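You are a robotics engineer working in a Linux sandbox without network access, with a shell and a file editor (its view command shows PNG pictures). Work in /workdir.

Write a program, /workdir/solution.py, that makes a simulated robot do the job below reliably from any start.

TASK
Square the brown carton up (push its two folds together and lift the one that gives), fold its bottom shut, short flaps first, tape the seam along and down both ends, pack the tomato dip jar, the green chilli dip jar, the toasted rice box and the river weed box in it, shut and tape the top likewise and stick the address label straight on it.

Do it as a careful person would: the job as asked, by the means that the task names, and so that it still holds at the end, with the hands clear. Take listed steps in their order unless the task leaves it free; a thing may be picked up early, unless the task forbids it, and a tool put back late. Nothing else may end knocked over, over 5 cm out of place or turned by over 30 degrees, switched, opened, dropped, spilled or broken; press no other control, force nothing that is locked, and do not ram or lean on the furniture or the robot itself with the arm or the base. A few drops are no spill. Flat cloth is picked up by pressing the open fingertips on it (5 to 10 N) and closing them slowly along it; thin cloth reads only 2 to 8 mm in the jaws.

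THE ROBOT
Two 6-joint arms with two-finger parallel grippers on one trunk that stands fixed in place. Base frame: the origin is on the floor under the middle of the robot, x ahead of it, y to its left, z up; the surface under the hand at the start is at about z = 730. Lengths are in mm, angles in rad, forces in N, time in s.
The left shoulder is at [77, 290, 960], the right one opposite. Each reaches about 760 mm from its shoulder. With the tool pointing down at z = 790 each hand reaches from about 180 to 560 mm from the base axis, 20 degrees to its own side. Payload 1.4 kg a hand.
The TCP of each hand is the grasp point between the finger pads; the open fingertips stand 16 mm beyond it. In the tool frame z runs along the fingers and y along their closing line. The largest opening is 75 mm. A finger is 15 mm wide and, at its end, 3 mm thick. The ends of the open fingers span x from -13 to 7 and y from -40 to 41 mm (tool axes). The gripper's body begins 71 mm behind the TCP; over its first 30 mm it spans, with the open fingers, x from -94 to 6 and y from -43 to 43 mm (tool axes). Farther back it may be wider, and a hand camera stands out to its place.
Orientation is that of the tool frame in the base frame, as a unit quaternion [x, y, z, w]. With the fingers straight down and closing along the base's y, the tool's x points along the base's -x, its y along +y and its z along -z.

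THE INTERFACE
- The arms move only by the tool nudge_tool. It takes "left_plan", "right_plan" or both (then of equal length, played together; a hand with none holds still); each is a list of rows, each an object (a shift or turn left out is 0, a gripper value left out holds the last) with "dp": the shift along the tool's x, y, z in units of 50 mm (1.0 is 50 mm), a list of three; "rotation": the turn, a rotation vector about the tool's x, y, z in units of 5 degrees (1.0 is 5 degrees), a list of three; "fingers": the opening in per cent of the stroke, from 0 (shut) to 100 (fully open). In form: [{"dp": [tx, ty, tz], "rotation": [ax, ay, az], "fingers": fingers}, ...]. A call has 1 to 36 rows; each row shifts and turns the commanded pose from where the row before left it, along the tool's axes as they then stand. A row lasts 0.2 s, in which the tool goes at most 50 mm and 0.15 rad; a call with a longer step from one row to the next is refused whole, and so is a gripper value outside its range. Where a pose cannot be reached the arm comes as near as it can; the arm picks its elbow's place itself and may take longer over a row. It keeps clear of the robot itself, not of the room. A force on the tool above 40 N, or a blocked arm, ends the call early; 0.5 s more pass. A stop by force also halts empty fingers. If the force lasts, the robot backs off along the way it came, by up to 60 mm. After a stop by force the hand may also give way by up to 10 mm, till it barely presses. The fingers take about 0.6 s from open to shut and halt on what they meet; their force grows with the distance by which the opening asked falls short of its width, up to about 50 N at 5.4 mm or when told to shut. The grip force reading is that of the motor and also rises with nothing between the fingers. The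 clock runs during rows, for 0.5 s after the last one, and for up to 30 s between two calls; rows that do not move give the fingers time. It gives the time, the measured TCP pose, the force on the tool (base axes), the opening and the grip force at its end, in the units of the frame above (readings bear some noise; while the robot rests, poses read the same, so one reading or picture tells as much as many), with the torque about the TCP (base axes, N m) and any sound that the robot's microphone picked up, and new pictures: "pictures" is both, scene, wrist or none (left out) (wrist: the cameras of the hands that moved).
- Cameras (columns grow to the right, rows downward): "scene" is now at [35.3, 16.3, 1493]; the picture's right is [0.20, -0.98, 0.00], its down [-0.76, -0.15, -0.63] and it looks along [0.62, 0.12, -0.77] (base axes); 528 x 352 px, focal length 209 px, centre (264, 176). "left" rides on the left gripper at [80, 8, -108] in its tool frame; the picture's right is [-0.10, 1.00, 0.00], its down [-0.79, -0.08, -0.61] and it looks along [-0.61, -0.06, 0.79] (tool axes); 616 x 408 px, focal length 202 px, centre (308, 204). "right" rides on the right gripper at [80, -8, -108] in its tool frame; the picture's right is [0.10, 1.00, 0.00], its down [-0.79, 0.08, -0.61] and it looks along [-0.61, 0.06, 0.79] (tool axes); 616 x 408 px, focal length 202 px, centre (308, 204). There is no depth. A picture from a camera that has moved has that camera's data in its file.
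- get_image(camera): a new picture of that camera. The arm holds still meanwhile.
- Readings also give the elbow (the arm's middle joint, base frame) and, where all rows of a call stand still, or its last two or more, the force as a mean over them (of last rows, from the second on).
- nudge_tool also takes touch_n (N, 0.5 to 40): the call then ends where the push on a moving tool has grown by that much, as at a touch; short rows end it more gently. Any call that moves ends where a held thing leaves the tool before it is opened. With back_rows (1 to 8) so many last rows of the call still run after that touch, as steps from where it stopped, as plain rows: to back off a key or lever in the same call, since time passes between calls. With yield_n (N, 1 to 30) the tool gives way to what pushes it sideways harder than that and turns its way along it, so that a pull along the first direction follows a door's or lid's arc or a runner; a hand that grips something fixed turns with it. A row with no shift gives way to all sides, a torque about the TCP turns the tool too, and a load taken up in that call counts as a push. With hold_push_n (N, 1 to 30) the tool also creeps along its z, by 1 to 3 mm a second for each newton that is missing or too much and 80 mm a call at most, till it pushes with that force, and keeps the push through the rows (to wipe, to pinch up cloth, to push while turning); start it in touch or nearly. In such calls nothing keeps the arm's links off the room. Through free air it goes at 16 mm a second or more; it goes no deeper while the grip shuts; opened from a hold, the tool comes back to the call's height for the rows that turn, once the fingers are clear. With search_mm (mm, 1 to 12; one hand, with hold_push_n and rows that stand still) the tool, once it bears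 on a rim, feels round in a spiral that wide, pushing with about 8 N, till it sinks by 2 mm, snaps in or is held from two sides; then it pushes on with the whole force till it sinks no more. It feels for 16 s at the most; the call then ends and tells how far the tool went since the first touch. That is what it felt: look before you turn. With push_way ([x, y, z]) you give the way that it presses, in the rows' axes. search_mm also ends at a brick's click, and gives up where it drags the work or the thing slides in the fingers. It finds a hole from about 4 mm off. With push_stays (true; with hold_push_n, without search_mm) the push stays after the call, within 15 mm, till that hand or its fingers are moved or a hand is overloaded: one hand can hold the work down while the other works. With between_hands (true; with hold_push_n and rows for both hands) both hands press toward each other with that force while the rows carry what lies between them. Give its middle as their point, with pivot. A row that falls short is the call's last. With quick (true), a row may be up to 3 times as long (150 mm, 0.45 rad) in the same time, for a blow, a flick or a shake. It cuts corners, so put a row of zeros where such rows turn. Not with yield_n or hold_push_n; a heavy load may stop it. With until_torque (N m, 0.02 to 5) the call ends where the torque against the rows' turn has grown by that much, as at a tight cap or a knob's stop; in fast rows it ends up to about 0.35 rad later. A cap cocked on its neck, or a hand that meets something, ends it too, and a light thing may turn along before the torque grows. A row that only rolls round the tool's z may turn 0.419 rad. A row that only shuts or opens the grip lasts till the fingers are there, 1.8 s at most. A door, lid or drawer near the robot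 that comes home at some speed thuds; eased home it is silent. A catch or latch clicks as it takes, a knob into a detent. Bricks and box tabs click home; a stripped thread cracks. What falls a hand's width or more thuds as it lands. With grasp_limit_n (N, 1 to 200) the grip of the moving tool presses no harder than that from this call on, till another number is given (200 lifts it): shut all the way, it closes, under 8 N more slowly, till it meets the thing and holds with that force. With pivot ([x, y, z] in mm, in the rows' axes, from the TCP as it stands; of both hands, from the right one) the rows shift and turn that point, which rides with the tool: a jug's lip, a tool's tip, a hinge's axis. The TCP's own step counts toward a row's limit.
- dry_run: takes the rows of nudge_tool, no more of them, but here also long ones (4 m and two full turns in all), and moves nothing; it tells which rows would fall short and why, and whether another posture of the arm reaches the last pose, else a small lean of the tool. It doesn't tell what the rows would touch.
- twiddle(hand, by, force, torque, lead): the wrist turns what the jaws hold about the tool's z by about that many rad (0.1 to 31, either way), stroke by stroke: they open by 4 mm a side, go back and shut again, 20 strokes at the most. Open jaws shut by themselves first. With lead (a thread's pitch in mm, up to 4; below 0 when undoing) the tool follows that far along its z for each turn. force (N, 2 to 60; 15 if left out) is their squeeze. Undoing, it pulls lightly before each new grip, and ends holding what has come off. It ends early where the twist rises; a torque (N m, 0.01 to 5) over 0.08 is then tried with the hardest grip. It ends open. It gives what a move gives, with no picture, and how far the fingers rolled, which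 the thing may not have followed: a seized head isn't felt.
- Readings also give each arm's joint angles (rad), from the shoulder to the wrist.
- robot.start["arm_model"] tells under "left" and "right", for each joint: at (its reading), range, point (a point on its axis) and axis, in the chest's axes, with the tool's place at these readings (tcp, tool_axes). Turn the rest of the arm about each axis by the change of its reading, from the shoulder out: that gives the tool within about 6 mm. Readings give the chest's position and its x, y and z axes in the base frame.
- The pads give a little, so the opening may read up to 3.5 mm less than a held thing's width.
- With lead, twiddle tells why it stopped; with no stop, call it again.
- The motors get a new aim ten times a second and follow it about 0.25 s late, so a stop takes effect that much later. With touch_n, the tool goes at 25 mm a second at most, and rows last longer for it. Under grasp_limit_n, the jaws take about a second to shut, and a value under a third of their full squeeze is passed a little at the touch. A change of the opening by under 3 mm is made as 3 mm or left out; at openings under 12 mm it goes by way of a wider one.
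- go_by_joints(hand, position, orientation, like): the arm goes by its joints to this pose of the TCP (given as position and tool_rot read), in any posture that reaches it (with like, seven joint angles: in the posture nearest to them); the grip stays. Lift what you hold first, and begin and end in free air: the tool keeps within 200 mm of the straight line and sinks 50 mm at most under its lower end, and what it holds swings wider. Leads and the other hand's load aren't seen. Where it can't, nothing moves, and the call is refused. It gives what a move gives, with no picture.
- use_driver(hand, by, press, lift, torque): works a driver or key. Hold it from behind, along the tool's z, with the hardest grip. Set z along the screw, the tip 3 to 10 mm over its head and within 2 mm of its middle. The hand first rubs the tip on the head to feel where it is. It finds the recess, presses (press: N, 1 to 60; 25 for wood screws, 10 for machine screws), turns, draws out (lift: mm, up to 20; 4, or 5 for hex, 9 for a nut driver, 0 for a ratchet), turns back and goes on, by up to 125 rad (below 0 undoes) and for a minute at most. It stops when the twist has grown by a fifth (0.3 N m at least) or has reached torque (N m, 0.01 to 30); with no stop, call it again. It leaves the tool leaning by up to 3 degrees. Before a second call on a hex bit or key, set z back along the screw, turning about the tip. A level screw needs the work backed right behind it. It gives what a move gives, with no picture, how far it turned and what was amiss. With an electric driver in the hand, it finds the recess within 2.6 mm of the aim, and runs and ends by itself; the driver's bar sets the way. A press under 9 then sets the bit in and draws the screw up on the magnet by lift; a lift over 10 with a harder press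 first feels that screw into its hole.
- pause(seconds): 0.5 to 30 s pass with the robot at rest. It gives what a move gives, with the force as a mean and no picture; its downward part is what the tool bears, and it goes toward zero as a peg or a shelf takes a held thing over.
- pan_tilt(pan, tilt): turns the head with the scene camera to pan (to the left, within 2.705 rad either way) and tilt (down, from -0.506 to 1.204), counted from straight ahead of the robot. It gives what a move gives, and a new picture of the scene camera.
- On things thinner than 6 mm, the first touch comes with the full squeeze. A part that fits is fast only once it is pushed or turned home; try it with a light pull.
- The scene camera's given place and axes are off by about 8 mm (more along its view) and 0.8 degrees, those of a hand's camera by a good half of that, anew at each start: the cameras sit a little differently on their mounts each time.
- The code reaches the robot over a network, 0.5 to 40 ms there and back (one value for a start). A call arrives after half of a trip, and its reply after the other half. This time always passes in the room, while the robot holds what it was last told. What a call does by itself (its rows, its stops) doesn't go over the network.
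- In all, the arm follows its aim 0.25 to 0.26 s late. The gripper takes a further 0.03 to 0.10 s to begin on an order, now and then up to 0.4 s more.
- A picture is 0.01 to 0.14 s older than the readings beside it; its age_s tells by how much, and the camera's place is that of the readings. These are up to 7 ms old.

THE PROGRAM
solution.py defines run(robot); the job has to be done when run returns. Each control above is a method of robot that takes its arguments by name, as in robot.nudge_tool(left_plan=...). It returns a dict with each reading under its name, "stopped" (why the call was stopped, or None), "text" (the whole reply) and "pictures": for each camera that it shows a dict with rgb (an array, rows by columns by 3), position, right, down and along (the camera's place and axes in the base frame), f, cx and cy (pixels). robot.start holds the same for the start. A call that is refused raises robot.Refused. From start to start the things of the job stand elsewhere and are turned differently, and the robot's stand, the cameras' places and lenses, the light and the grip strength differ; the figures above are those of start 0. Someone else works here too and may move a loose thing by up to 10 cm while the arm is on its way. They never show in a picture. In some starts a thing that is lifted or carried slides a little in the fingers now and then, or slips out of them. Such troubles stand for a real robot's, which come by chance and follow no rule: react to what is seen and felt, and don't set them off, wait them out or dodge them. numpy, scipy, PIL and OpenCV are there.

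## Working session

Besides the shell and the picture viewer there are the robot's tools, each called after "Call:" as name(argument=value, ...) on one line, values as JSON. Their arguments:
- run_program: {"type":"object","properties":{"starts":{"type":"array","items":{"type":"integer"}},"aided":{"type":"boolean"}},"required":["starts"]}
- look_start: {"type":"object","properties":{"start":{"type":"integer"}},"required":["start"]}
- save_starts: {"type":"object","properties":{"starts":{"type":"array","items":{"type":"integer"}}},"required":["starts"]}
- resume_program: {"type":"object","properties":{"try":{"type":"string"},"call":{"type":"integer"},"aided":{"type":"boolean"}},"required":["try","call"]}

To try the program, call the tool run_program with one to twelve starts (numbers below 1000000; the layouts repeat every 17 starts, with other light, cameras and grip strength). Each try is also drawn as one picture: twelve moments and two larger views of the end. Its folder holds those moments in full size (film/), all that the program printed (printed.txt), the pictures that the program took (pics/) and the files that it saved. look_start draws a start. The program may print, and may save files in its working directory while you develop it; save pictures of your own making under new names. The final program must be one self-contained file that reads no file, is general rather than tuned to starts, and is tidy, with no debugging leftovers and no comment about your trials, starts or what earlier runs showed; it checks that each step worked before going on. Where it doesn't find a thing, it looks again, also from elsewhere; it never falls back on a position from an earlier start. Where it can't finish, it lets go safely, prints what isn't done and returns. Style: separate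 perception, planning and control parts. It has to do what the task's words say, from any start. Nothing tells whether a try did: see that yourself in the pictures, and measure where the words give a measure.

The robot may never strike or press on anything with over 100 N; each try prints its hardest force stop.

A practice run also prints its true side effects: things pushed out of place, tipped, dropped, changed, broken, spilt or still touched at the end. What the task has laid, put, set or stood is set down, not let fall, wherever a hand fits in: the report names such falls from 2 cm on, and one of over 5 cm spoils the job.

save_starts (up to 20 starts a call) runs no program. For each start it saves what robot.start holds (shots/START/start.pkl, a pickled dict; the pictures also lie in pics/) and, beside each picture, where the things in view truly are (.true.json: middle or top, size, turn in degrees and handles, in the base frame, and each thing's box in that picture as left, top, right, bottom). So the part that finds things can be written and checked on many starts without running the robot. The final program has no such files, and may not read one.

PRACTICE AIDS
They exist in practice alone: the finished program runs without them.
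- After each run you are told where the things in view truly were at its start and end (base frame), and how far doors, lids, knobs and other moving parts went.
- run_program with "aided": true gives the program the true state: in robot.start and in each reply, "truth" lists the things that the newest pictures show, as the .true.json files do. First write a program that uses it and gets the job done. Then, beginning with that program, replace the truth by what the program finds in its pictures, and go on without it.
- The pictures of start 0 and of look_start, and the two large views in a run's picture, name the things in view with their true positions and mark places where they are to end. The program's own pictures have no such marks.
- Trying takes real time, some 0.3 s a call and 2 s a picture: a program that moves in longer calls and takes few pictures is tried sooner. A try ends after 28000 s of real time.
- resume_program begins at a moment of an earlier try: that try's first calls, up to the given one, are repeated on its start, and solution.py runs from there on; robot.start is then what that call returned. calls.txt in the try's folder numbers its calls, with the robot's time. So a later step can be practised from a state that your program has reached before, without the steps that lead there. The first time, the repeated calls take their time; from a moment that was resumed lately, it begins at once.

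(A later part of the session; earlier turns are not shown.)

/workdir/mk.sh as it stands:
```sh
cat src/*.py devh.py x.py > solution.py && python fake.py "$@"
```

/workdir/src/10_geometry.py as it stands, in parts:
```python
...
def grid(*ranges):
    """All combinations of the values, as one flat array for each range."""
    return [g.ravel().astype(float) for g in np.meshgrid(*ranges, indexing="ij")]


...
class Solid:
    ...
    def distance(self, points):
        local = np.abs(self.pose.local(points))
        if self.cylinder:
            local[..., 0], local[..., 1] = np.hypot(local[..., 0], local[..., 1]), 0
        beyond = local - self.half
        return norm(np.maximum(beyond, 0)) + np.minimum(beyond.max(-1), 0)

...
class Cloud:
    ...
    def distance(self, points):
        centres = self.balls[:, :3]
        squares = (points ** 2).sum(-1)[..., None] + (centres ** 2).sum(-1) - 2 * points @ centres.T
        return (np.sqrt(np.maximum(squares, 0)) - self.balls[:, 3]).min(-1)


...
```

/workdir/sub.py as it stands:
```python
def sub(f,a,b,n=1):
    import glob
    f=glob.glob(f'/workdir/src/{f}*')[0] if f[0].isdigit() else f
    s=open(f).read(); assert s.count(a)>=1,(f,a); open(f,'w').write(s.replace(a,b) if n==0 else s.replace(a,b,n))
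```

```bash
cd /workdir && cat src/30_planning.py src/36_closing.py; cat wp.py
```

```text
# ======================================================================
# Planning
# ======================================================================

def hand_balls(opening):
    """Balls (x, y, z, radius) that fill the gripper, in the tool's frame; fingertips first."""
    balls = []
    for z, xs, out, radius in ((13, (-9, 2), 1.5, 3), (4, (-14, -6, 2), 1.5, 4), (-10, (-25, -12, 0), 2, 6),
                               (-28, (-44, -24, -3), 5, 9), (-55, (-80, -57, -33, -8), 11, 14)):
        balls += [(x, side * (opening / 2 + out), z, radius) for side in (1, -1) for x in xs]
    balls += [(x, y, -84, 16) for x in (-80, -56, -32, -8) for y in (-29, 0, 29)]
    balls += [(-44, 0, z, 31) for z in (-115, -140, -170)]
    balls += [(x, 0, -118, 10) for x in (0, 25, 50)] + [(86, 0, -116, 24)]
    return np.array(balls, float)


TIP_BALLS, FINGER_BALLS = 10, 22
ARM_RADII = vec(34, 44, 36, 36, 38, 40, 58, 42, 42)


def body_balls(model, q, opening, held=None):
    """Centres and radii of the balls that fill an arm and what it holds."""
    tool, points, directions = model.links(q)
    hand = hand_balls(opening)
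    hand = hand if held is None else np.vstack([hand, held])
    centres = tool.p[..., None, :] + hand[:, :3] @ np.swapaxes(tool.R, -1, -2)
    shoulder, elbow, wrist, swivel = np.moveaxis(points[..., 1:5, :], -2, 0)
    arm = [swivel - 68 * model.chain.side * directions[..., 4, :]]
    arm += [wrist + (elbow - wrist) * part for part in (0, 0.2, 0.4, 0.6, 0.8, 1)]
    arm += [elbow + (shoulder - elbow) * part for part in (0.3, 0.6)]
    return np.concatenate([centres, np.stack(arm, -2)], -2), np.concatenate([hand[:, 3], ARM_RADII])


def joined(balls):
    """Rows of sets of balls as one set."""
    centres, radii = balls
    return centres.reshape(-1, 3), np.tile(radii, len(centres))


def distance_to(solids, centres, radii):
    """The least distance of each set of balls from some solids."""
    least = np.full(centres.shape[:-2], 200.0)
    low, high = centres.min(tuple(range(centres.ndim - 1))), centres.max(tuple(range(centres.ndim - 1)))
    for solid in solids:
        reach = np.abs(solid.pose.R) @ solid.half + 120
        if (solid.pose.p + reach > low).all() and (solid.pose.p - reach < high).all():
            least = np.minimum(least, (solid.distance(centres) - radii).min(-1))
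    return least


def distance_between(first, second):
    """The least distance between two sets of balls."""
    (a, a_radii), (b, b_radii) = first, second
    squares = (a ** 2).sum(-1)[..., None] + (b ** 2).sum(-1)[..., None, :] - 2 * a @ np.swapaxes(b, -1, -2)
    return (np.sqrt(np.maximum(squares, 0)) - a_radii[:, None] - b_radii).min((-1, -2))


class Space:
    """The room as one arm finds it.

    The whole arm keeps off the solids, and off the balls of the other arm. The first
    few balls of the fingers, and what the hand holds, may touch what is near."""
    BODY = [Solid(Pose((-20, 0, 868)), (390, 1000, 56)), Solid(Pose((0, 0, 1200)), (80, 80, 620), True)]

    def __init__(self, model, opening, solids, near=(), other=None, held=None, free_balls=TIP_BALLS):
        self.model, self.opening, self.other, self.held = model, opening, other, held
        self.solids, self.near, self.free_balls = [*self.BODY, *solids], list(near), free_balls

    def balls(self, q):
        return body_balls(self.model, q, self.opening, self.held)

    def clearance(self, q):
        centres, radii = self.balls(q)
        least = distance_to(self.solids, centres, radii)
        if self.near:
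            rest = np.r_[self.free_balls:len(hand_balls(0)), -len(ARM_RADII):0]
            least = np.minimum(least, distance_to(self.near, centres[..., rest, :], radii[rest]))
        if self.other is not None:
            least = np.minimum(least, distance_between((centres, radii), self.other) - 10)
        return least

    def passable(self, a, b, floor):
        count = 2 + int(np.abs((b - a) * vec(500, 500, 400, 260, 200, 110)).sum() / 22)
        q = np.linspace(a, b, count)
        return (self.clearance(q) >= floor(q)).all()

    def route(self, start, goal):
        """Joint waypoints from start to goal through free air, with room to spare if there is any."""
        try:
            return self.route_with(18.0, start, goal)
        except Trouble:
            return self.route_with(6.0, start, goal)

    def route_with(self, margin, start, goal):
        ends = np.array([start, goal])
        places, slack = self.model.forward(ends), np.minimum(self.clearance(ends), margin) - 1.5

        def floor(q):
            length, angle = places.gap(self.model.forward(q)[:, None])
            return np.minimum(margin, (slack + 0.1 * (length + 100 * angle)).min(1))

        if self.passable(start, goal, floor):
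            return [goal]
        outs, ins = self.escapes(start, floor), self.escapes(goal, floor)
        ways = sorted(([start, a, b, goal] for a in outs for b in ins), key=lambda way: norm(np.diff(way, axis=0)).sum())
        for way in ways:
            if self.passable(way[1], way[2], floor):
                return self.shortened(way, floor)
        way = self.grow_trees(*[max(side, key=lambda q: self.clearance(q)) for side in (outs, ins)], floor)
        return self.shortened([start, *way, goal], floor)

    def escapes(self, q, floor):
        """A posture itself, and those that are freely reached from it by backing and rising."""
        pose = self.model.forward(q)
        back, up = vec((0, 60, 40, 0, 60, 0), (70, 0, 70, 140, 140, 220))
        joints, margin = self.model.inverse(pose.backed(back[:, None]).moved(up[:, None] * Z))
        return [q] + [other for other in joints[margin > 0.03] if self.passable(q, other, floor)]

    def grow_trees(self, start, goal, floor):
        trees, random = [([start], [None]), ([goal], [None])], np.random.default_rng(0)
        low = np.maximum(np.minimum(start, goal) - 0.9, self.model.chain.low + 0.1)
        high = np.minimum(np.maximum(start, goal) + 0.9, self.model.chain.high - 0.1)

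        def extend(tree, target, step):
            nodes, parents = tree
            i = int(np.argmin(norm(np.array(nodes) - target)))
            q = nodes[i] + (target - nodes[i]) * min(1, step / (norm(target - nodes[i]) + 1e-9))
            if not self.passable(nodes[i], q, floor):
                return False
            nodes.append(q)
            parents.append(i)
            return True

        def branch(tree):
            i, way = len(tree[0]) - 1, []
            while i is not None:
                way.append(tree[0][i])
                i = tree[1][i]
            return way

        for n in range(600):
            one, other = trees[n % 2], trees[1 - n % 2]
            target = random.uniform(low, high)
            if n % 4 < 2:
                target = np.clip(random.normal(one[0][random.integers(len(one[0]))], 0.25), low, high)
            if extend(one, target, 0.4) and extend(other, one[0][-1], 9):
                return branch(trees[0])[::-1] + branch(trees[1])[1:]
        raise Trouble("no free way for the arm was found")

    def shortened(self, way, floor):
        short, i = [], 0
        while i < len(way) - 1:
            i = next(j for j in range(len(way) - 1, i, -1) if j == i + 1 or self.passable(way[i], way[j], floor))
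            short.append(way[i])
        return short


class Demand:
    """Rows of tool poses that an arm has to reach, with so much room (mm) and so much play (rad)."""

    def __init__(self, space, poses, room=15.0, play=0.25):
        self.space, self.room = space, room
        self.q, margin = space.model.inverse(Pose.stack(poses, 1))
        self.suppleness = np.minimum(margin.min(1) / play, 1)
        self.suppleness[np.abs(np.diff(self.q, axis=1)).max((1, 2), initial=0) > 2.0] = -1

    def roominess(self, rows):
        return self.space.clearance(self.q[rows]).min(1) / self.room

    def merits(self):
        """How well each row is met: 1 at best, and not above 0 if it is not."""
        merit, reached = self.suppleness.copy(), np.nonzero(self.suppleness > 0)[0]
        for rows in np.split(reached, range(0, len(reached), 200))[1:]:
            merit[rows] = np.minimum(merit[rows], self.roominess(rows))
        return merit


def ranked(demands, cost, count=1):
    """The best few rows that meet all demands, each with its score: 1 at best, less its cost."""
    merit = np.min([demand.suppleness for demand in demands], 0)
    cost = np.broadcast_to(cost, merit.shape)
    order = np.nonzero((merit > 0) & np.isfinite(cost))[0]
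    order, best = order[np.argsort((cost - merit)[order], kind="stable")], []
    for first in range(0, len(order), 60):
        rows = order[first:first + 60]
        if len(best) == count and (merit - cost)[rows[0]] <= best[-1][1]:
            break
        for demand in demands:
            if len(rows):
                merit[rows] = np.minimum(merit[rows], demand.roominess(rows))
                rows = rows[merit[rows] > 0]
        best = sorted(best + list(zip(rows, (merit - cost)[rows])), key=lambda pair: -pair[1])[:count]
    return best


def best_of(options, what):
    """The rest of the option whose first item, its score, is the highest."""
    if not options:
        raise Trouble(f"no way was found to {what}")
    return max(options, key=lambda option: option[0])[1:]


def choose(what, demands, cost):
    return best_of([(score, row) for row, score in ranked(demands, cost)], what)[0]


class Fold:
    """Shut fingertips on the face of a short flap, at some place along its hinge."""
    TIP = FINGER[:4].mean(0)

    def __init__(self, wall, end, along, R):
        self.wall, self.end, self.along, self.R = wall, end, along, R

    def pose(self, carton, angle, gap=0):
        """The tool's pose with the flap at an angle."""
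        flap = carton.flap(self.wall, self.end, angle)
        depth = (apply(np.swapaxes(self.R, -1, -2), flap.R[:, 2]) @ (FINGER[:4] - self.TIP).T).max(-1)
        place = np.broadcast_arrays(self.along, np.interp(angle, (90, 135), (55, 64)), -Carton.CARD / 2 - depth - gap)
        return tip_pose(flap(np.stack(place, -1)), self.R, self.TIP)


class ClosingPlanner(Planner):
    """Plans the folding and the taping of the carton's upper end."""
    CREASED, HELD_DOWN, OVERBENT, TUCKED, TURNED = 92.0, 97.0, 146.0, 48.0, 76.0

    def leftward(self, wall, end):
        """The sign of the way to the left along a long flap."""
        carton = self.world["carton"]
        return -np.sign(carton.flap(wall, end).R[:, 0] @ carton.pose.R[:, 0])

    def flap_aims(self, wall, end, alongs):
        """Places along a flap, which count away from the robot or to the right, with tool turns and their costs."""
        carton = self.world["carton"]
        along, pitch, swing, roll = grid(alongs, range(-6, 43, 6), range(-36, 37, 6), range(-120, 121, 15))
        flap, away = carton.flap(wall, end, 0), carton.flap(Carton.long_walls(end)[0], end, 0).R[:, 2]
        R = down(heading(flap.p - self.right.model.chain.base), pitch) @ rx(swing) @ rz(roll)
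        cost = 0.5 * (1 + R[:, 2, 2]) + np.abs(roll) / 900 + np.abs(along - alongs[0]) / 100
        return np.sign(flap.R[:, 0] @ (away + carton.pose.R[:, 0])) * along, R, cost

    def bent_demand(self, wall, end, angle, poses):
        """The right hand's fingers may touch a flap at an angle, and nothing else. Short flaps give way under a long one."""
        covered = {(short, end): 135 for short in ("left", "right") if wall in Carton.long_walls(end)}
        carton = self.world["carton"].folded({(wall, end): angle, **covered})
        panels = {key: panel.placed(carton.pose) for key, panel in carton.panels().items()}
        space = self.space(self.right, 0, skip=[carton.name])
        space.near = [panels.pop((wall, end))]
        space.solids += panels.values()
        return Demand(space, [poses], 10, 0.2)

    def crease(self, wall, end):
        """The flat end of the right fingertips across the edge of a flap, which they take down by weight alone."""
        carton = self.world["carton"]
        along, R, cost = self.flap_aims(wall, end, (30, 50, 70, 85) if wall in Carton.long_walls(end) else (0,))
        inward = carton.flap(wall, end, 0).R[:, 2]
        cost += 2 * (R[:, :, 1] @ inward) ** 2 + 6 * R[:, 2, 0] ** 2
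        touch = Touch(np.column_stack([along, 0 * along + Carton.FLAP, 0 * along - Carton.CARD / 2]), R, Fold.TIP)
        demands = [self.bent_demand(wall, end, angle, touch.pose(carton.flap(wall, end, angle)))
                   for angle in np.linspace(carton.flaps[wall, end], self.CREASED, 4)]
        row = choose(f"crease the {wall} flap", demands, cost)
        return Touch(touch.point[row], R[row], touch.tip)

    def fold(self, wall, end, target, alongs):
        """How the right hand pushes a creased flap further. If it is to hold it, it leaves room for turning the far flap."""
        carton, far = self.world["carton"], Carton.long_walls(end)[1]
        along, R, cost = self.flap_aims(wall, end, alongs)
        folds = Fold(wall, end, along, R)
        demands = [self.bent_demand(wall, end, angle, folds.pose(carton, angle))
                   for angle in np.linspace(carton.flaps[wall, end], target, 5)]
        for angle in (20, self.TUCKED) * (target == self.HELD_DOWN):
            turned = carton.folded({(far, end): angle})
            space = Space(self.right.model, 0, [turned.panels()[far, end].placed(carton.pose)],
                          other=self.left.balls([turned.flap(far, end) * self.left.holds[1].pose]))
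            demands.append(Demand(space, [folds.pose(carton, target)], 10, 0.2))
        row = choose(f"fold the {wall} flap", demands, cost)
        return Fold(wall, end, along[row], R[row])

    def flap_turn(self, wall, end):
        """The left hand's hold on the left end of a long flap, by which it turns the flap down."""
        carton = self.world["carton"].folded({("left", end): 60})
        slant, flip = grid(range(60, 91, 5), (0, 180))
        grips = self.flap_grips(self.leftward(wall, end) * 85, -self.leftward(wall, end) * slant, flip, 60)
        way = [carton.flap(wall, end, angle) * grips for angle in (None, 42, self.TURNED)]
        demands = [Demand(self.space(self.left, 30, put=[carton], other=None), [way[0].backed(55), way[0]], 6, 0.15),
                   Demand(self.space(self.left, 20, skip=[carton.name], other=None), way + [way[1].backed(55)], 10, 0.15)]
        return Hold(self.left, grips[choose("turn a long flap down", demands, np.abs(slant - 85) / 60)], 30, 55)
from lib import *
import lib
p=planner(5); W=p.world
for n in [g.name for g in GOODS]+['tape gun','surroundings']: W.things.pop(n,None)
rec=[]
def choose2(what,demands,cost):
    r=ranked(demands,cost)
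    if not r: rec.append((0,what)); raise Trouble(what)
    row,score=r[0]; rec.append((score+np.broadcast_to(cost,demands[0].suppleness.shape)[row],what,score)); return row
lib.choose=choose2
L,R=p.left,p.right
for a in (L,R): a.q_goal=a.model.inverse(Planner.PARKS[a.name])[0]
park=L.q_goal
def test(place):
    out={}
    def t(k,f):
        rec.clear()
        try: r=f()
        except Trouble as e: r=None
        out[k]=min(out.get(k,1),min([x[0] for x in rec],default=0)); return r
    for end in ('bottom','top'):
        c=Carton(Pose(),90); c=c.sealed('bottom') if end=='top' else c
        c=W.put(c.at(c.standing(place,end))); near,far=Carton.long_walls(end); L.q_goal=park; e=end[0]
        t('cl'+e,lambda:p.crease('left',end)); c=W.put(c.folded({('left',end):49}))
        t('cr'+e,lambda:p.crease('right',end)); c=W.put(c.folded({('right',end):49}))
        h=t('ft'+e,lambda:p.flap_turn(far,end))
        if h:
            L.holds=(c,h); L.q_goal=L.model.inverse(c.flap(far,end)*h.pose)[0]; L.width=3; L.fingers=0
            t('fr'+e,lambda:p.fold('right',end,p.OVERBENT,(52,44))); c=W.put(c.folded({('right',end):80}))
            t('fl'+e,lambda:p.fold('left',end,p.HELD_DOWN,(-30,-38)))
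        L.holds=None; L.q_goal=park; c=W.put(c.folded({('left',end):80,(far,end):40}))
        t('cf'+e,lambda:p.crease(far,end)); t('cn'+e,lambda:p.crease(near,end))
        s=t('st'+e,lambda:p.stroke(end))
        if s: t('sh'+e,lambda:p.shutting(s)); t('sd'+e,lambda:p.steadying(s))
        c=W.put(c.sealed(end))
        if end=='bottom': t('pin',p.pinch)
        else:
            t('lab',p.label_grip); c=W.put(c.folded({(w,'top'):0 for w in Carton.HINGE}))
            for g in GOODS: t('pk',lambda:p.packing_grips(g))
    return out
k=int(sys.argv[1])
for i,(x,y,yaw) in enumerate(zip(*grid((450,475,500,525),(-105,-135,-165,-195),(-46,-53,-60)))):
    if i%2==k:
        o=test(on_table(x,y,yaw)); w=sorted(o,key=o.get)[:3]
        print(int(x),int(y),int(yaw),' '.join(f'{n}={o[n]:.2f}' for n in w),flush=True)
```

View /workdir/start0/pics/000_scene.png

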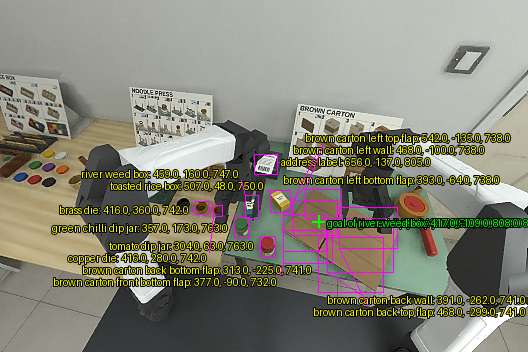

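```bash
cd /workdir && cat src/70_run.py src/60_job.py
```

```text
    # ---------------------------------------------------------------- the whole

    def steps(self):
        """What is to be done, in its order: the words for it, a method, and what that takes."""
        return [("find the things", self.survey),
                ("square the carton up", self.square_up),
                ("stand it bottom up", self.set_up, "bottom"),
                ("fold its bottom", self.fold_flaps, "bottom"),
                ("tape its bottom", self.tape, "bottom"),
                ("turn it over", self.set_up, "top"),
                *[(f"pack the {good.name}", self.pack, good.name) for good in GOODS],
                ("fold its top", self.fold_flaps, "top"),
                ("tape its top", self.tape, "top"),
                ("lay the label on it", self.stick_label),
                ("press the label on", self.smooth_label)]

    def persist(self, words, method, *details):
        """Do a step, if need be in several attempts. Tells whether it is done."""
        for self.attempt in range(self.ATTEMPTS):
            try:
                method(*details)
                return True
            except Exception as trouble:
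                print(f"Trouble with the step '{words}': {trouble}")
                self.recover()
        return False

    def recover(self):
        """Stop pushing, get both hands free and out of the way, and look at the table anew."""
        for remedy in (self.ease, self.free_hands, self.free_hands, self.look_anew):
            try:
                remedy()
            except Exception as trouble:
                print(f"Trouble in getting clear: {trouble}")

    def ease(self):
        self.move_all({arm: Go(arm.pose, push=0 * Z) for arm in (self.left, self.right)}, speed=80)

    def free_hands(self):
        """Put back what the hands have taken up, but for a label that is still to be laid, and park them."""
        arms = (self.right, self.left)
        for arm in arms:
            thing = arm.holds and arm.holds[0]
            if thing and (arm.lost_hold or thing.name in self.world.things):
                self.rig.grip(arm, 24)
                arm.holds = arm.held = None
                arm.unload()
                self.world.things.setdefault(thing.name, thing.at(self.origins.get(thing.name)))
        for arm in arms:
            self.move(arm, self.plan.retreat(arm), speed=70)
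        for arm in sorted(arms, key=lambda arm: arm.holds is not None):
            if arm.holds and arm.holds[0].name in self.origins:
                self.set_down(arm, self.origins[arm.holds[0].name])
            self.park(arm)

    def look_anew(self):
        if self.place is None:
            return
        if self.carton.shear > 70 and not self.world.packed and max(self.carton.flaps[wall, "top"] for wall in Carton.HINGE) < 30:
            fit = self.eyes.find_tumbled(self.carton)
            self.world.put(fit.thing if fit else self.carton)
        self.locate(self.carton, spread=Carton.LOOSE)
        self.eyes.refresh()

    def do(self):
        """Do the job. Returns the words for the steps that are not done."""
        steps = self.steps()
        while steps and self.persist(*steps[0]):
            steps.pop(0)
        ending = [("put the tape gun back", self.return_gun), ("take the hands away", self.free_hands)]
        return [step[0] for step in steps] + [step[0] for step in ending if not self.persist(*step)]


def run(robot):
    undone = Job(Rig(robot)).do()
    print("Not done: " + "; ".join(undone) + "." if undone else "The carton is packed, taped and labelled.")


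# ======================================================================
# The job
# ======================================================================

class Job(Hands):
    """The steps of the job. Each can be begun anew after trouble."""
    ATTEMPTS = 4

    def __init__(self, rig):
        super().__init__(rig)
        self.place = self.gun_home = self.slope = None
        self.attempt = 0

    @property
    def carton(self):
        return self.world["carton"]

    def survey(self):
        """Find everything, and calibrate the arms and the cameras on it."""
        self.world.put(Thing("surroundings", [block((100, 900), (-900, 900), (0, 90)),
                                              block((690, 900), (-900, 900), (0, 400))]))
        self.park(self.left, self.right)
        first, views = self.eyes.find_table(), []
        if "carton" not in self.world.things:
            self.seek(Carton())
        for arm in (self.right, self.left):
            postures = self.plan.lookouts(arm, Planner.flat_frame(self.carton.pose).p, 11, (250, 400), 50)
            while postures:
                q = postures.pop(int(np.argmin([np.abs(q - arm.q_goal).max() for q in postures])))
                try:
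                    self.go(arm, q, 0)
                except Trouble:
                    continue
                views.append(self.rig.look(arm.name))
            self.park(arm)
        if not self.eyes.calibrate(first, views):
            raise Trouble("the cameras could not be calibrated")
        view = self.rig.look("scene")
        for kind in (Gun(), Label(), *GOODS):
            if kind.name not in self.world.things:
                self.seek(kind)
            elif not self.eyes.fit([view], self.world[kind.name], leeway(2, 2), 8):
                self.locate(self.world[kind.name])
        self.place = self.plan.work_place()

    def seek(self, kind):
        """Look all over the table, with both hands' cameras, for a thing that has not been seen yet."""
        for arm, side in ((self.left, 1), (self.right, -1)):
            for q in self.plan.lookouts(arm, self.world.table.pose((-100, 200 * side, 0)), 3, (280, 420), 50):
                self.go(arm, q)
                if self.eyes.discover(self.rig.look(arm.name), kind):
                    return self.park(arm)
            self.park(arm)
        raise Trouble(f"the {kind.name} was not found")

    # ---------------------------------------------------------------- making room

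    def clear(self, rooms, better_not=()):
        """Take the goods out of some rooms, if possible to places that are outside further ones too."""
        self.eyes.refresh()
        for _ in range(10):
            inside = [good for good in self.world.goods() if good.gap(rooms) < 0]
            if not inside:
                return
            if not any(self.carry(good, self.plan.move_away, rooms, better_not) for good in inside):
                self.get_at(inside[0], rooms)
        raise Trouble("the table could not be cleared")

    def get_at(self, good, rooms):
        """Make it easier to take a good: take away a neighbour that is in the way, or pull it nearer."""
        around = [*rooms, Solid(good.pose, (190, 190, 400), True)]
        for other in sorted(self.world.goods(), key=lambda other: norm(other.pose.p - good.pose.p))[1:]:
            if other.gap(around[-1:]) < 0 and self.carry(other, self.plan.move_away, around):
                return
        if isinstance(good, Jar):
            raise Trouble(f"no way was found to move the {good.name}")

        def plan(packet):
            arm, touch, _ = chosen = self.plan.pull(packet)
            return chosen, lambda packet: {arm: Go(touch.pose(packet.pose, 30 * Z), 0)}
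        packet, (arm, touch, goal) = self.approach(good.name, plan)
        self.drag(packet.pose, goal, {arm: touch}, 3.5)
        self.locate(packet.at(goal), arm)

    def fetch(self, good, choice, *details):
        """Pick a good up with the hold that a choice gives for it. Returns its hand and its goal, or None if there is no choice."""
        def plan(now):
            chosen = first if now is good else choice(now, *details)
            if not chosen:
                raise Trouble(f"no way was found to take the {good.name}")
            return chosen, lambda now: {chosen[0].arm: Go(chosen[0].hover(now.pose), chosen[0].opening)}

        first = choice(good, *details)
        if not first:
            return None
        seen, (hold, goal) = self.approach(good.name, plan)
        self.pick(seen, hold)
        return hold.arm, goal

    def carry(self, good, choice, *details):
        """Put a good elsewhere on the table. Tells whether the choice gave a way to do so."""
        fetched = self.fetch(good, choice, *details)
        return fetched and self.locate(self.set_down(*fetched), fetched[0])

    def make_room(self):
        """Drag the flat carton to where both hands can square it, with the goods out of their way."""
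        def here():
            return Planner.flat_frame(self.carton.pose)

        def squaring_room(frame):
            return [solid.placed(frame) for solid in self.plan.squaring_room()]

        work_room = [*self.plan.work_room(self.place), Planner.FAR_ROOM]
        self.locate(self.carton)
        for _ in range(3):
            if self.plan.fold_pitches(here()):
                far = any(good.gap([Planner.FAR_ROOM]) < 0 for good in self.world.goods())
                return far and self.clear([Planner.FAR_ROOM, *squaring_room(here())], work_room)
            goal, haste = self.plan.squaring_place()
            self.clear(Planner.swept_room(here(), goal, haste) + squaring_room(goal), work_room)
            for _ in range(6):
                if self.plan.fold_pitches(here()) or np.all(np.less(here().gap(goal), (4, 0.03))):
                    break
                self.drag_carton(goal, haste)
        raise Trouble("the flat carton could not be brought to a place where it can be squared")

    def drag_carton(self, goal, haste):
        def plan(carton):
            start = Planner.flat_frame(carton.pose)
            length, angle = start.gap(goal)
            end = slide(start, goal, np.minimum(1, min(0.65 / (angle + 1e-3), 1 / haste if length > 40 else 1)), haste)
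            touches = self.plan.carton_drag(start, end)
            return (touches, end), lambda carton: {
                arm: Go(touch.pose(Planner.flat_frame(carton.pose), 30 * Z), 0) for arm, touch in touches.items()}
        carton, (touches, end) = self.approach("carton", plan)
        self.drag(Planner.flat_frame(carton.pose), end, touches, 4.0)
        self.locate(carton.at(end * Planner.flat_frame(carton.pose).inverse() * carton.pose), self.left, self.right)

    # ---------------------------------------------------------------- squaring and standing

    def square_up(self):
        if self.carton.shear < 70:
            self.make_room()
            self.square()

    def square(self):
        """Push the folds together, lift the right one, and overbend the walls so that they rest square."""
        arms, heights = (self.left, self.right), (None, (9.0, 7.0, 11.0)[self.attempt % 3])

        def legs(frame, pitches, places, pushes=(None, None)):
            ways = {}
            for arm, side, pitch, place, height, push in zip(arms, (-1, 1), pitches, places, heights, pushes):
                ways[arm] = Planner.fold_tool(frame, side, pitch, *place, height)
                ways[arm].push = None if push is None else frame.R @ push
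            return ways

        def plan(carton):
            pitches = self.plan.fold_pitches(Planner.flat_frame(carton.pose))
            if not pitches:
                raise Trouble("the carton lies where it cannot be squared")
            return pitches, lambda carton: legs(Planner.flat_frame(carton.pose), pitches, ((-192, 18), (192, 24)))

        def tips():
            return np.array([frame.local(arm.pose(leg.at))[::2] for arm, leg in legs(frame, pitches, ((0, 0), (0, 0))).items()])

        def push(rise, force):
            """Have the right fold where it is when its wall has risen by that angle."""
            place = fold + 150 * vec(cos(rise) - 1, sin(rise) - sin(Carton.FLAT))
            way = unit(vec(foot[0] - place[0], 0, (foot[1] - place[1]) * np.interp(rise, (50, 80), (1, 0))))
            self.bear(legs(frame, pitches, (foot, place), (-force * way[0] * X - Z, force * way)), speed=80)

        carton, pitches = self.approach("carton", plan)
        frame = Planner.flat_frame(carton.pose)
        self.move_all(legs(frame, pitches, ((-192, -1), (192, 5)), (-1.5 * Z, -1.5 * Z)), speed=30)
        self.move_all(legs(frame, pitches, zip((-179, 179), tips()[:, 1]), (1.5 * (X - Z), -1.5 * (X + Z))), speed=30)
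        foot, fold = tips()
        for rise, force in ((2.1, 3.5), (8, 10), (9, 18 + 3 * min(self.attempt, 2)), (14, 13), (22, 9), (30, 7), (40, 6)):
            push(rise, force)
        if fold[0] - foot[0] - norm(np.subtract(*tips())) < 8:
            for rise, force in ((30, 4), (15, 3), (3, 1)):
                push(rise, force)
            raise Trouble("the fold did not give")
        for rise, force in ((55, 5), (70, 4), (85, 3), (100, 2.5)):
            push(rise, force)
        for height in (135, 115):
            self.move_all(legs(frame, pitches, (foot, (fold[0] - 165, height)), (-0.5 * Z, -3 * Z)), speed=40)
        self.move(self.left, [legs(frame, pitches, [place], [0 * Z])[self.left] for place in Planner.FOLD_WAYS[-1][-2:]])
        for height in (80, 55, 40):
            self.move(self.right, Planner.fold_tool(frame, 1, pitches[1], fold[0] - 165, height).to, speed=60)
        self.world.put(carton.folded(shear=135))
        self.park(self.left)
        self.move(self.right, Go(Planner.fold_tool(frame, 1, pitches[1], fold[0] - 150, 195).to, push=0 * Z), speed=45)
        self.world.put(carton.folded(shear=87))
        self.park(self.right)
        if abs(self.locate(self.carton, self.left, spread=Carton.LOOSE).shear - 88) > 12:
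            raise Trouble("the carton did not stay square")

    def set_up(self, end):
        """Stand the carton at the work place with an end up."""
        for _ in range(5):
            upward = self.carton.pose.R[2, 1] * Carton.ENDS[end]
            if upward > 0.7:
                return self.bring_to_place(end)
            if upward < -0.7:
                self.tip_over()
            else:
                self.upend(end)
        raise Trouble(f"the carton does not stand with its {end} up")

    def upend(self, end):
        """Take the lying carton by its upper long flap and stand it with that end up."""
        def entry(carton, wall, hold, bend):
            return Pose((carton.flap(wall, end) * hold.pose).p, (carton.flap(wall, end, bend) * hold.pose).R)

        def plan(carton):
            wall, hold, bend, _ = chosen = self.plan.upend(end, self.place)
            return chosen, lambda carton: {hold.arm: Go(entry(carton, wall, hold, bend).backed(hold.way_in), hold.opening)}

        carton, (wall, hold, bend, goal) = self.approach("carton", plan, spread=Carton.LOOSE)
        arm = hold.arm
        self.move(arm, entry(carton, wall, hold, bend), speed=80)
        self.move(arm, Go((carton.flap(wall, end, bend) * hold.pose).moved(8 * Z), 30), speed=60)
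        self.grip_card(hold)
        self.move(arm, [carton.at(Planner.upending(carton, goal, part)).flap(wall, end, bend * max(0, 1 - 3 * part))
                        * hold.pose for part in np.linspace(0, 1, 7)[1:]])
        self.stand(carton.at(goal).folded({(wall, end): 0}), wall, end, hold)

    def tip_over(self):
        """Lay the upturned carton on its far wall, between a fingertip of each hand."""
        def legs(frame, gap=0, force=0, lift=0):
            ways = {arm: -np.sign(touch.point[0]) * frame.R[:, 0] for arm, touch in touches.items()}
            return {arm: Go(touch.pose(frame, -gap * ways[arm]), 0, force * ways[arm] + lift * Z, touch.tip)
                    for arm, touch in touches.items()}

        def plan(carton):
            touches.update(self.plan.pinch())
            return None, lambda carton: legs(carton.pose, 30)

        touches, force = {}, Planner.PINCH
        carton, _ = self.approach("carton", plan, spread=Carton.LOOSE)
        frames = self.plan.tipping(carton)
        self.move_all(legs(carton.pose), speed=50)
        self.bear(legs(carton.pose, 0, force))
        for i in range(1, len(frames.p)):
            self.move_all(legs(frames[i], 0, force, Carton.WEIGHT / 2 * (1 < i < 5)), speed=40, rest=4 * (i == 3))
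        self.bear(legs(frames[-1]))
        self.move_all(legs(frames[-1], 35), speed=80)
        self.locate(self.world.put(carton.at(frames[-1].moved(3 * Z))), spread=Carton.LOOSE)

    def stand(self, carton, wall, end, hold):
        """Lower the carton, held by a flap, to where it is to stand, and let it go."""
        self.world.put(carton)
        self.move(hold.arm, carton.flap(wall, end) * hold.pose, speed=50)
        self.rig.settle(hold.arm, within=2.5, tries=2)
        self.release(Hold(hold.arm, hold.pose, 30, 60))
        self.locate(carton, hold.arm, spread=Carton.LOOSE)

    def bring_to_place(self, end):
        """Carry the standing carton by a flap to the work place, unless it is there."""
        goal = self.carton.standing(self.place, end)

        def plan(carton):
            wall, hold = chosen = self.plan.shift(end, goal)
            return chosen, lambda carton: {hold.arm: Go(hold.hover(carton.flap(wall, end)), hold.opening)}

        self.clear([*self.plan.work_room(self.place), Planner.FAR_ROOM])
        for _ in range(3):
            length, angle = self.carton.pose.gap(goal)
            if length < 14 and angle < 0.1:
                return
            carton, (wall, hold) = self.approach("carton", plan, spread=Carton.LOOSE)
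            self.move(hold.arm, carton.flap(wall, end) * hold.pose, speed=80)
            self.grip_card(hold)
            self.move(hold.arm, [(carton.at(carton.pose.towards(goal, part)).flap(wall, end) * hold.pose).moved(22 * Z)
                                 for part in np.linspace(0, 1, 4)], speed=100)
            self.stand(carton.at(goal), wall, end, hold)
        raise Trouble("the carton could not be brought to the work place")
```

```bash
cd /workdir && cat > /tmp/e.py <<'E'
import sys; sys.path.insert(0,'/workdir')
from sub import sub
sub('35','''grid(range(460, 541, 5), range(-200, -99, 5), (-47, -50, -53, -56))''','''grid(range(470, 541, 5), range(-200, -99, 5), (-47, -50, -53, -56))''')
sub('35','''grid((-128, 0, 128), (-90, 40, 160), (20,))''','''grid((-118, 0, 118), (-90, 40, 125), (20,))''')
sub('35','''2 * np.maximum(0, 25 - distance(fixed, sweep).min(1))''','''2 * np.maximum(0, 20 - distance(fixed, sweep).min(1))''')
E
python /tmp/e.py && cat devh.py | head -120 && cat fake.py | head -60 && time ./mk.sh all
```

```text
# ---------------------------------------------------------------- dev only
import pickle, os, sys, time, traceback
np.set_printoptions(precision=1, suppress=True, linewidth=200)
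KEEP = ("command", "q_command", "q_goal", "lead", "push", "trim", "fingers", "load", "held", "holds", "adrift", "told_fingers", "read_pose", "q_read", "force", "width")
LOG, ARMS = [], {}


def plain(o):
    if isinstance(o, Arm): return ("Arm", o.name)
    if isinstance(o, Pose): return ("Pose", o.p.copy(), o.R.copy())
    if isinstance(o, dict): return {k: plain(v) for k, v in o.items()}
    if isinstance(o, (list, tuple)): return type(o)(plain(v) for v in o)
    if hasattr(o, "__dict__") and type(o).__name__ in globals(): return ("Obj", type(o).__name__, plain(vars(o)))
    return copy.deepcopy(o)


def unplain(o):
    if isinstance(o, tuple) and o and isinstance(o[0], str):
        if o[0] == "Arm": return ARMS[o[1]]
        if o[0] == "Pose": return Pose(o[1], o[2])
        if o[0] == "Obj":
            x = object.__new__(globals()[o[1]]); vars(x).update(unplain(o[2])); return x
    if isinstance(o, dict): return {k: unplain(v) for k, v in o.items()}
    if isinstance(o, (list, tuple)): return type(o)(unplain(v) for v in o)
    return o


def log(*a): LOG.append(f"[{DevRig.n}] " + " ".join(map(str, a)))
def say(*a): log(*a); print(LOG[-1])


def describe(t):
    if t is None: return "None"
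    o = f"{t.name[:6]} {t.pose.p.round(0)} yaw {heading(t.pose.R[:, 0]):.0f}"
    if isinstance(t, Carton):
        o += f" Y{(100 * t.pose.R[:, 1]).round(0)} sh {t.shear:.0f} " + " ".join(f"{w[0].upper()}{e[0]}={a:.0f}" for (w, e), a in t.flaps.items() if abs(a) > 2.5)
    return o


def true_carton(seen):
    T = {tuple(k.split()[2:4]): t for k, t in seen.items() if k.startswith("brown carton") and "inside" not in k}
    if len(T) < 3: return None
    c = Carton(Pose(), 90)
    for k, t in T.items():
        if k in c.flaps: c.flaps[k] = t["now"]
        if k[1:] == ("wall",): c.shear = 180 - t["now"] if k[0] == "back" else t["now"]
    P = c.panels(); A = [P[k or ("front", "wall")].pose.p for k in T]; B = [t["centre"] for t in T.values()]
    for k, t in T.items():
        if k in c.flaps: A.append(c.flap(*k).p); B.append(t["pivot"])
    A, B = np.array(A), np.array(B, float)
    R = Rotation.align_vectors(B - B.mean(0), A - A.mean(0))[0].as_matrix()
    return c.at(Pose(B.mean(0) - R @ A.mean(0), R))


class DevRig(Rig):
    n = 0

    def __init__(self, robot):
        super().__init__(robot); ARMS.update(self.arms); self.views, self.seen = [], {}

    def call(self, control, **k):
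        r = super().call(control, **k); DevRig.n += 1; self.last = r
        if r.get("truth"): self.seen = {t["name"]: t for t in r["truth"]}
        for l in r["text"].split("\n"):
            if l and not l.startswith(("stopped", "taken", "time", "left_", "right_", "chest", "head", "pictures", "left joints", "right joints", "truth")) and "so far" not in l: log("   >>", l[:200])
        if r.get("stopped"): log("   STOP", r["stopped"][:200])
        return r

    def play(self, steps, options):
        try: super().play(steps, options)
        finally: log("    ", *[f"{a.name[0].upper()} {a.pose(FINGERTIP).round(0)} lag{(a.goal(FINGERTIP) - a.pose(FINGERTIP)).round(0)}" + f" p{a.push.round(0)} F{a.force.round(0)}" * bool(a.push.any()) + f" w{a.width:.1f}" + f" J{np.abs(a.q_command - a.q_read).max():.2f}@{np.abs(a.q_command - a.q_read).argmax()}" * bool(np.abs(a.q_command - a.q_read).max() > .11) for a in steps])

    def look(self, camera):
        v = super().look(camera)
        self.views.append(plain(dict({k: x for k, x in vars(v).items() if k != "cache"}, n=self.n, truth=self.last.get("truth"))))
        return v


class DevJob(Job):
    def __init__(self, robot):
        real, self.snaps = robot.start, {}
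        self.S = int(os.getcwd().split("start")[-1].split("/")[0]) if "start" in os.getcwd() else START
        if RESUME:
            self.snaps = pickle.load(open(f"/workdir/runs/{RESUME[0].replace('*', str(self.S))}/snaps.pkl", "rb"))
            robot.start = self.snaps["start"]
        self.snaps["start"] = robot.start
        super().__init__(DevRig(robot)); robot.start = real
        if RESUME:
            s = unplain(self.snaps[RESUME[1]]); DevRig.n = s["n"]
            self.snaps = {k: v for k, v in self.snaps.items() if k == "start" or v["n"] <= s["n"]}
            for h, a in self.rig.arms.items(): vars(a).update(s[h]); a.model.calibration = s["cal"][h]
            self.rig.calibration.scene = s["cal"]["scene"]; vars(self.world).update(s["world"]); vars(self).update(s["job"])
        find = self.eyes.find

        def logged(thing, *arms, **k):
            seen = find(thing, *arms, **k); t = ""
            if isinstance(thing, Carton): t = describe(true_carton(self.rig.seen))
            else: t = [(v["centre"], v["yaw"], v["tilt"]) for n, v in self.rig.seen.items() if n.endswith(thing.name)]
            log("find", [a.name for a in arms], describe(seen), "| moved", seen and (seen.pose.p - thing.pose.p).round(0), "| TRUE", t)
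            return seen
        self.eyes.find = logged

    def mark(self, name, loud=True):
        s = {h: {k: getattr(a, k) for k in KEEP} for h, a in self.rig.arms.items()}
        s.update(n=DevRig.n, cal={"scene": self.rig.calibration.scene, **{h: a.model.calibration for h, a in self.rig.arms.items()}}, world=vars(self.world),
                 job={k: v for k, v in vars(self).items() if k not in ("rig", "left", "right", "world", "eyes", "plan", "snaps", "S", "_names") and not callable(v) or isinstance(v, Pose)})
        self.snaps[name] = plain(s); (say if loud else log)("==", name)

    MARKS = "survey square up1 fold1 tape1 up2 tomato chilli rice weed fold2 tape2 stuck label".split()

    def steps(self):
        steps = super().steps(); self._names = {s[0]: m for s, m in zip(steps, self.MARKS)}
        return steps[self.MARKS.index(RESUME[1]) + 1 if RESUME else 0:self.MARKS.index(STOP) + 1 if STOP else None]

    def persist(self, words, method, *details):
        def logged(*a):
            try: return method(*a)
            except Exception as e:
"""kinematic stand-in with stub eyes: fake.py [starts] [v]; catches errors and unreachable poses before a real run"""
import pickle,os,numpy as np,sys,io,contextlib,time
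os.makedirs('/tmp/fk',exist_ok=True); os.chdir('/tmp/fk')
src=compile(open('/workdir/solution.py').read(),'solution.py','exec')
def one(S):
    g={}; exec(src,g); Pose,Rot=g['Pose'],g['Rotation']; S=g['START']=g['START'] if S is None else S
    class F:
        class Refused(Exception): pass
        def __init__(s):
            s.start=pickle.load(open(f'/workdir/shots/{S%17}/start.pkl','rb')); s.r=dict(s.start,stopped=None,text='',truth=None)
        def rep(s):
            r=dict(s.r)
            for h,a in g['ARMS'].items():
                q=s.q.setdefault(h,a.q_command); c=s.c.setdefault(h,a.command); q=q-s.lead.get(h,0)
                P=a.model.chain.forward(q); r[h+'_position']=P.p; r[h+'_tool_rot']=Rot.from_matrix(P.R).as_quat(); r[h+'_joint angles']=np.insert(q,2,0); r[h+'_grip_width']=s.w.setdefault(h,a.width)
            return r
        q,c,w,lead={},{},{},{}
        def nudge_tool(s,**k):
            s.rep(); fr=sys._getframe(); names=[]
            while fr: names.append(fr.f_code.co_name); ends=fr.f_locals['ends'] if fr.f_code.co_name=='play' and 'ends' in fr.f_locals else locals().get('ends'); fr=fr.f_back
            for h,a in g['ARMS'].items():
                for row in k.get(h+'_plan',[]):
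                    s.c[h]=s.c[h]*Pose(np.array(row['dp'])*50,g['exp_rot'](np.radians(np.array(row['rotation'])*5))); s.q[h]=a.model.chain.inverse(s.c[h])[0]
                    if 'fingers' in row: s.w[h]=row['fingers']*.75 or (21.8 if 'take_gun' in names else 45 if 'pick' in names else 2.7 if 'grip_card' in names else s.w[h]*(a.holds is not None))
                if a in ends: s.lead[h]=(ends[a][3]+a.carrying(ends[a][2]))/1.13
            return s.rep()
        def go_by_joints(s,hand,position,orientation,like):
            s.rep(); a=g['ARMS'][hand]; s.c[hand]=Pose(position,Rot.from_quat(orientation).as_matrix()); s.q[hand]=a.model.chain.inverse(s.c[hand])[0]; return s.rep()
        def __getattr__(s,n): return lambda **k: s.rep()
    def find(self,thing,*a,**k): return self.world.put(thing)
    def survey(j):
        W=pickle.load(open('/workdir/worlds.pkl','rb')); vars(j.world).update(g['unplain'](W[S%17 if S%17 in W else 5])); j.park(j.left,j.right)
        j.place=j.plan.work_place()
    g['Eyes'].find=find; g['Eyes'].check_grip=lambda *a:True; g['Eyes'].taped_share=lambda *a:1; g['Eyes'].fit=lambda self,v,t,*a:type('F',(),dict(thing=t)); g['Job'].survey=survey; g['Eyes'].refresh=lambda *a:0; g['Eyes'].find_tumbled=lambda *a:None; g['TRIES']=1; g['FAKE']=True
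    if 'fake_patches' in g: g['fake_patches']()
    o=io.StringIO(); t=time.time()
    with contextlib.redirect_stdout(o): g['run'](F())
    L=o.getvalue().strip().split('\n'); os.replace('log.txt',f'/tmp/fk/log{S}.txt'); os.replace('snaps.pkl',f'/tmp/fk/snaps{S}.pkl')
    print(S,f'{time.time()-t:.0f}s',*(L if 'v' in sys.argv else [l for l in L if '!!' in l] or ['ok',L[-1]]))
for S in [int(a) for a in sys.argv[1:] if a.isdigit()] or (range(17) if 'all' in sys.argv else [None]): one(S)
0 30s ok calls 587
1 26s ok calls 609
2 8s [157] !! tape1 Trouble('no way was found to turn the tape gun') tape:2914 take_gun:2901 approach:2407 approach:2898 <lambda>:2914 gun_turn_for:1826 wrapped:3308 gun_turn:1816 best_of:1276
3 6s [104] !! fold1 Trouble('no way was found to crease the left flap') fold_flaps:2775 fold_short_flaps:2781 crease_flap:2807 approach:2407 plan:2798 wrapped:3308 crease:1726 choose:1281 best_of:1276
4 15s [205] !! up1 Trouble('the table could not be cleared') set_up:2691 bring_to_place:2754 clear:2555
5 4s [87] !! fold1 Trouble('no way was found to crease the left flap') fold_flaps:2775 fold_short_flaps:2781 crease_flap:2807 approach:2407 plan:2798 wrapped:3308 crease:1726 choose:1281 best_of:1276
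6 25s ok calls 591
7 21s ok calls 607
8 22s ok calls 629
9 25s ok calls 598
10 29s ok calls 609
11 8s [94] !! fold1 Trouble('no way was found to crease the left flap') fold_flaps:2775 fold_short_flaps:2781 crease_flap:2807 approach:2407 plan:2798 wrapped:3308 crease:1726 choose:1281 best_of:1276
12 6s [88] !! fold1 Trouble('no way was found to crease the left flap') fold_flaps:2775 fold_short_flaps:2781 crease_flap:2807 approach:2407 plan:2798 wrapped:3308 crease:1726 choose:1281 best_of:1276
13 22s ok calls 618
14 31s ok calls 651
15 28s ok calls 616
16 9s [149] !! fold1 Trouble('no way was found to crease the left flap') fold_flaps:2775 fold_short_flaps:2781 crease_flap:2807 approach:2407 plan:2798 wrapped:3308 crease:1726 choose:1281 best_of:1276
real	5m16.296s
user	4m56.892s
sys	0m19.421s
```

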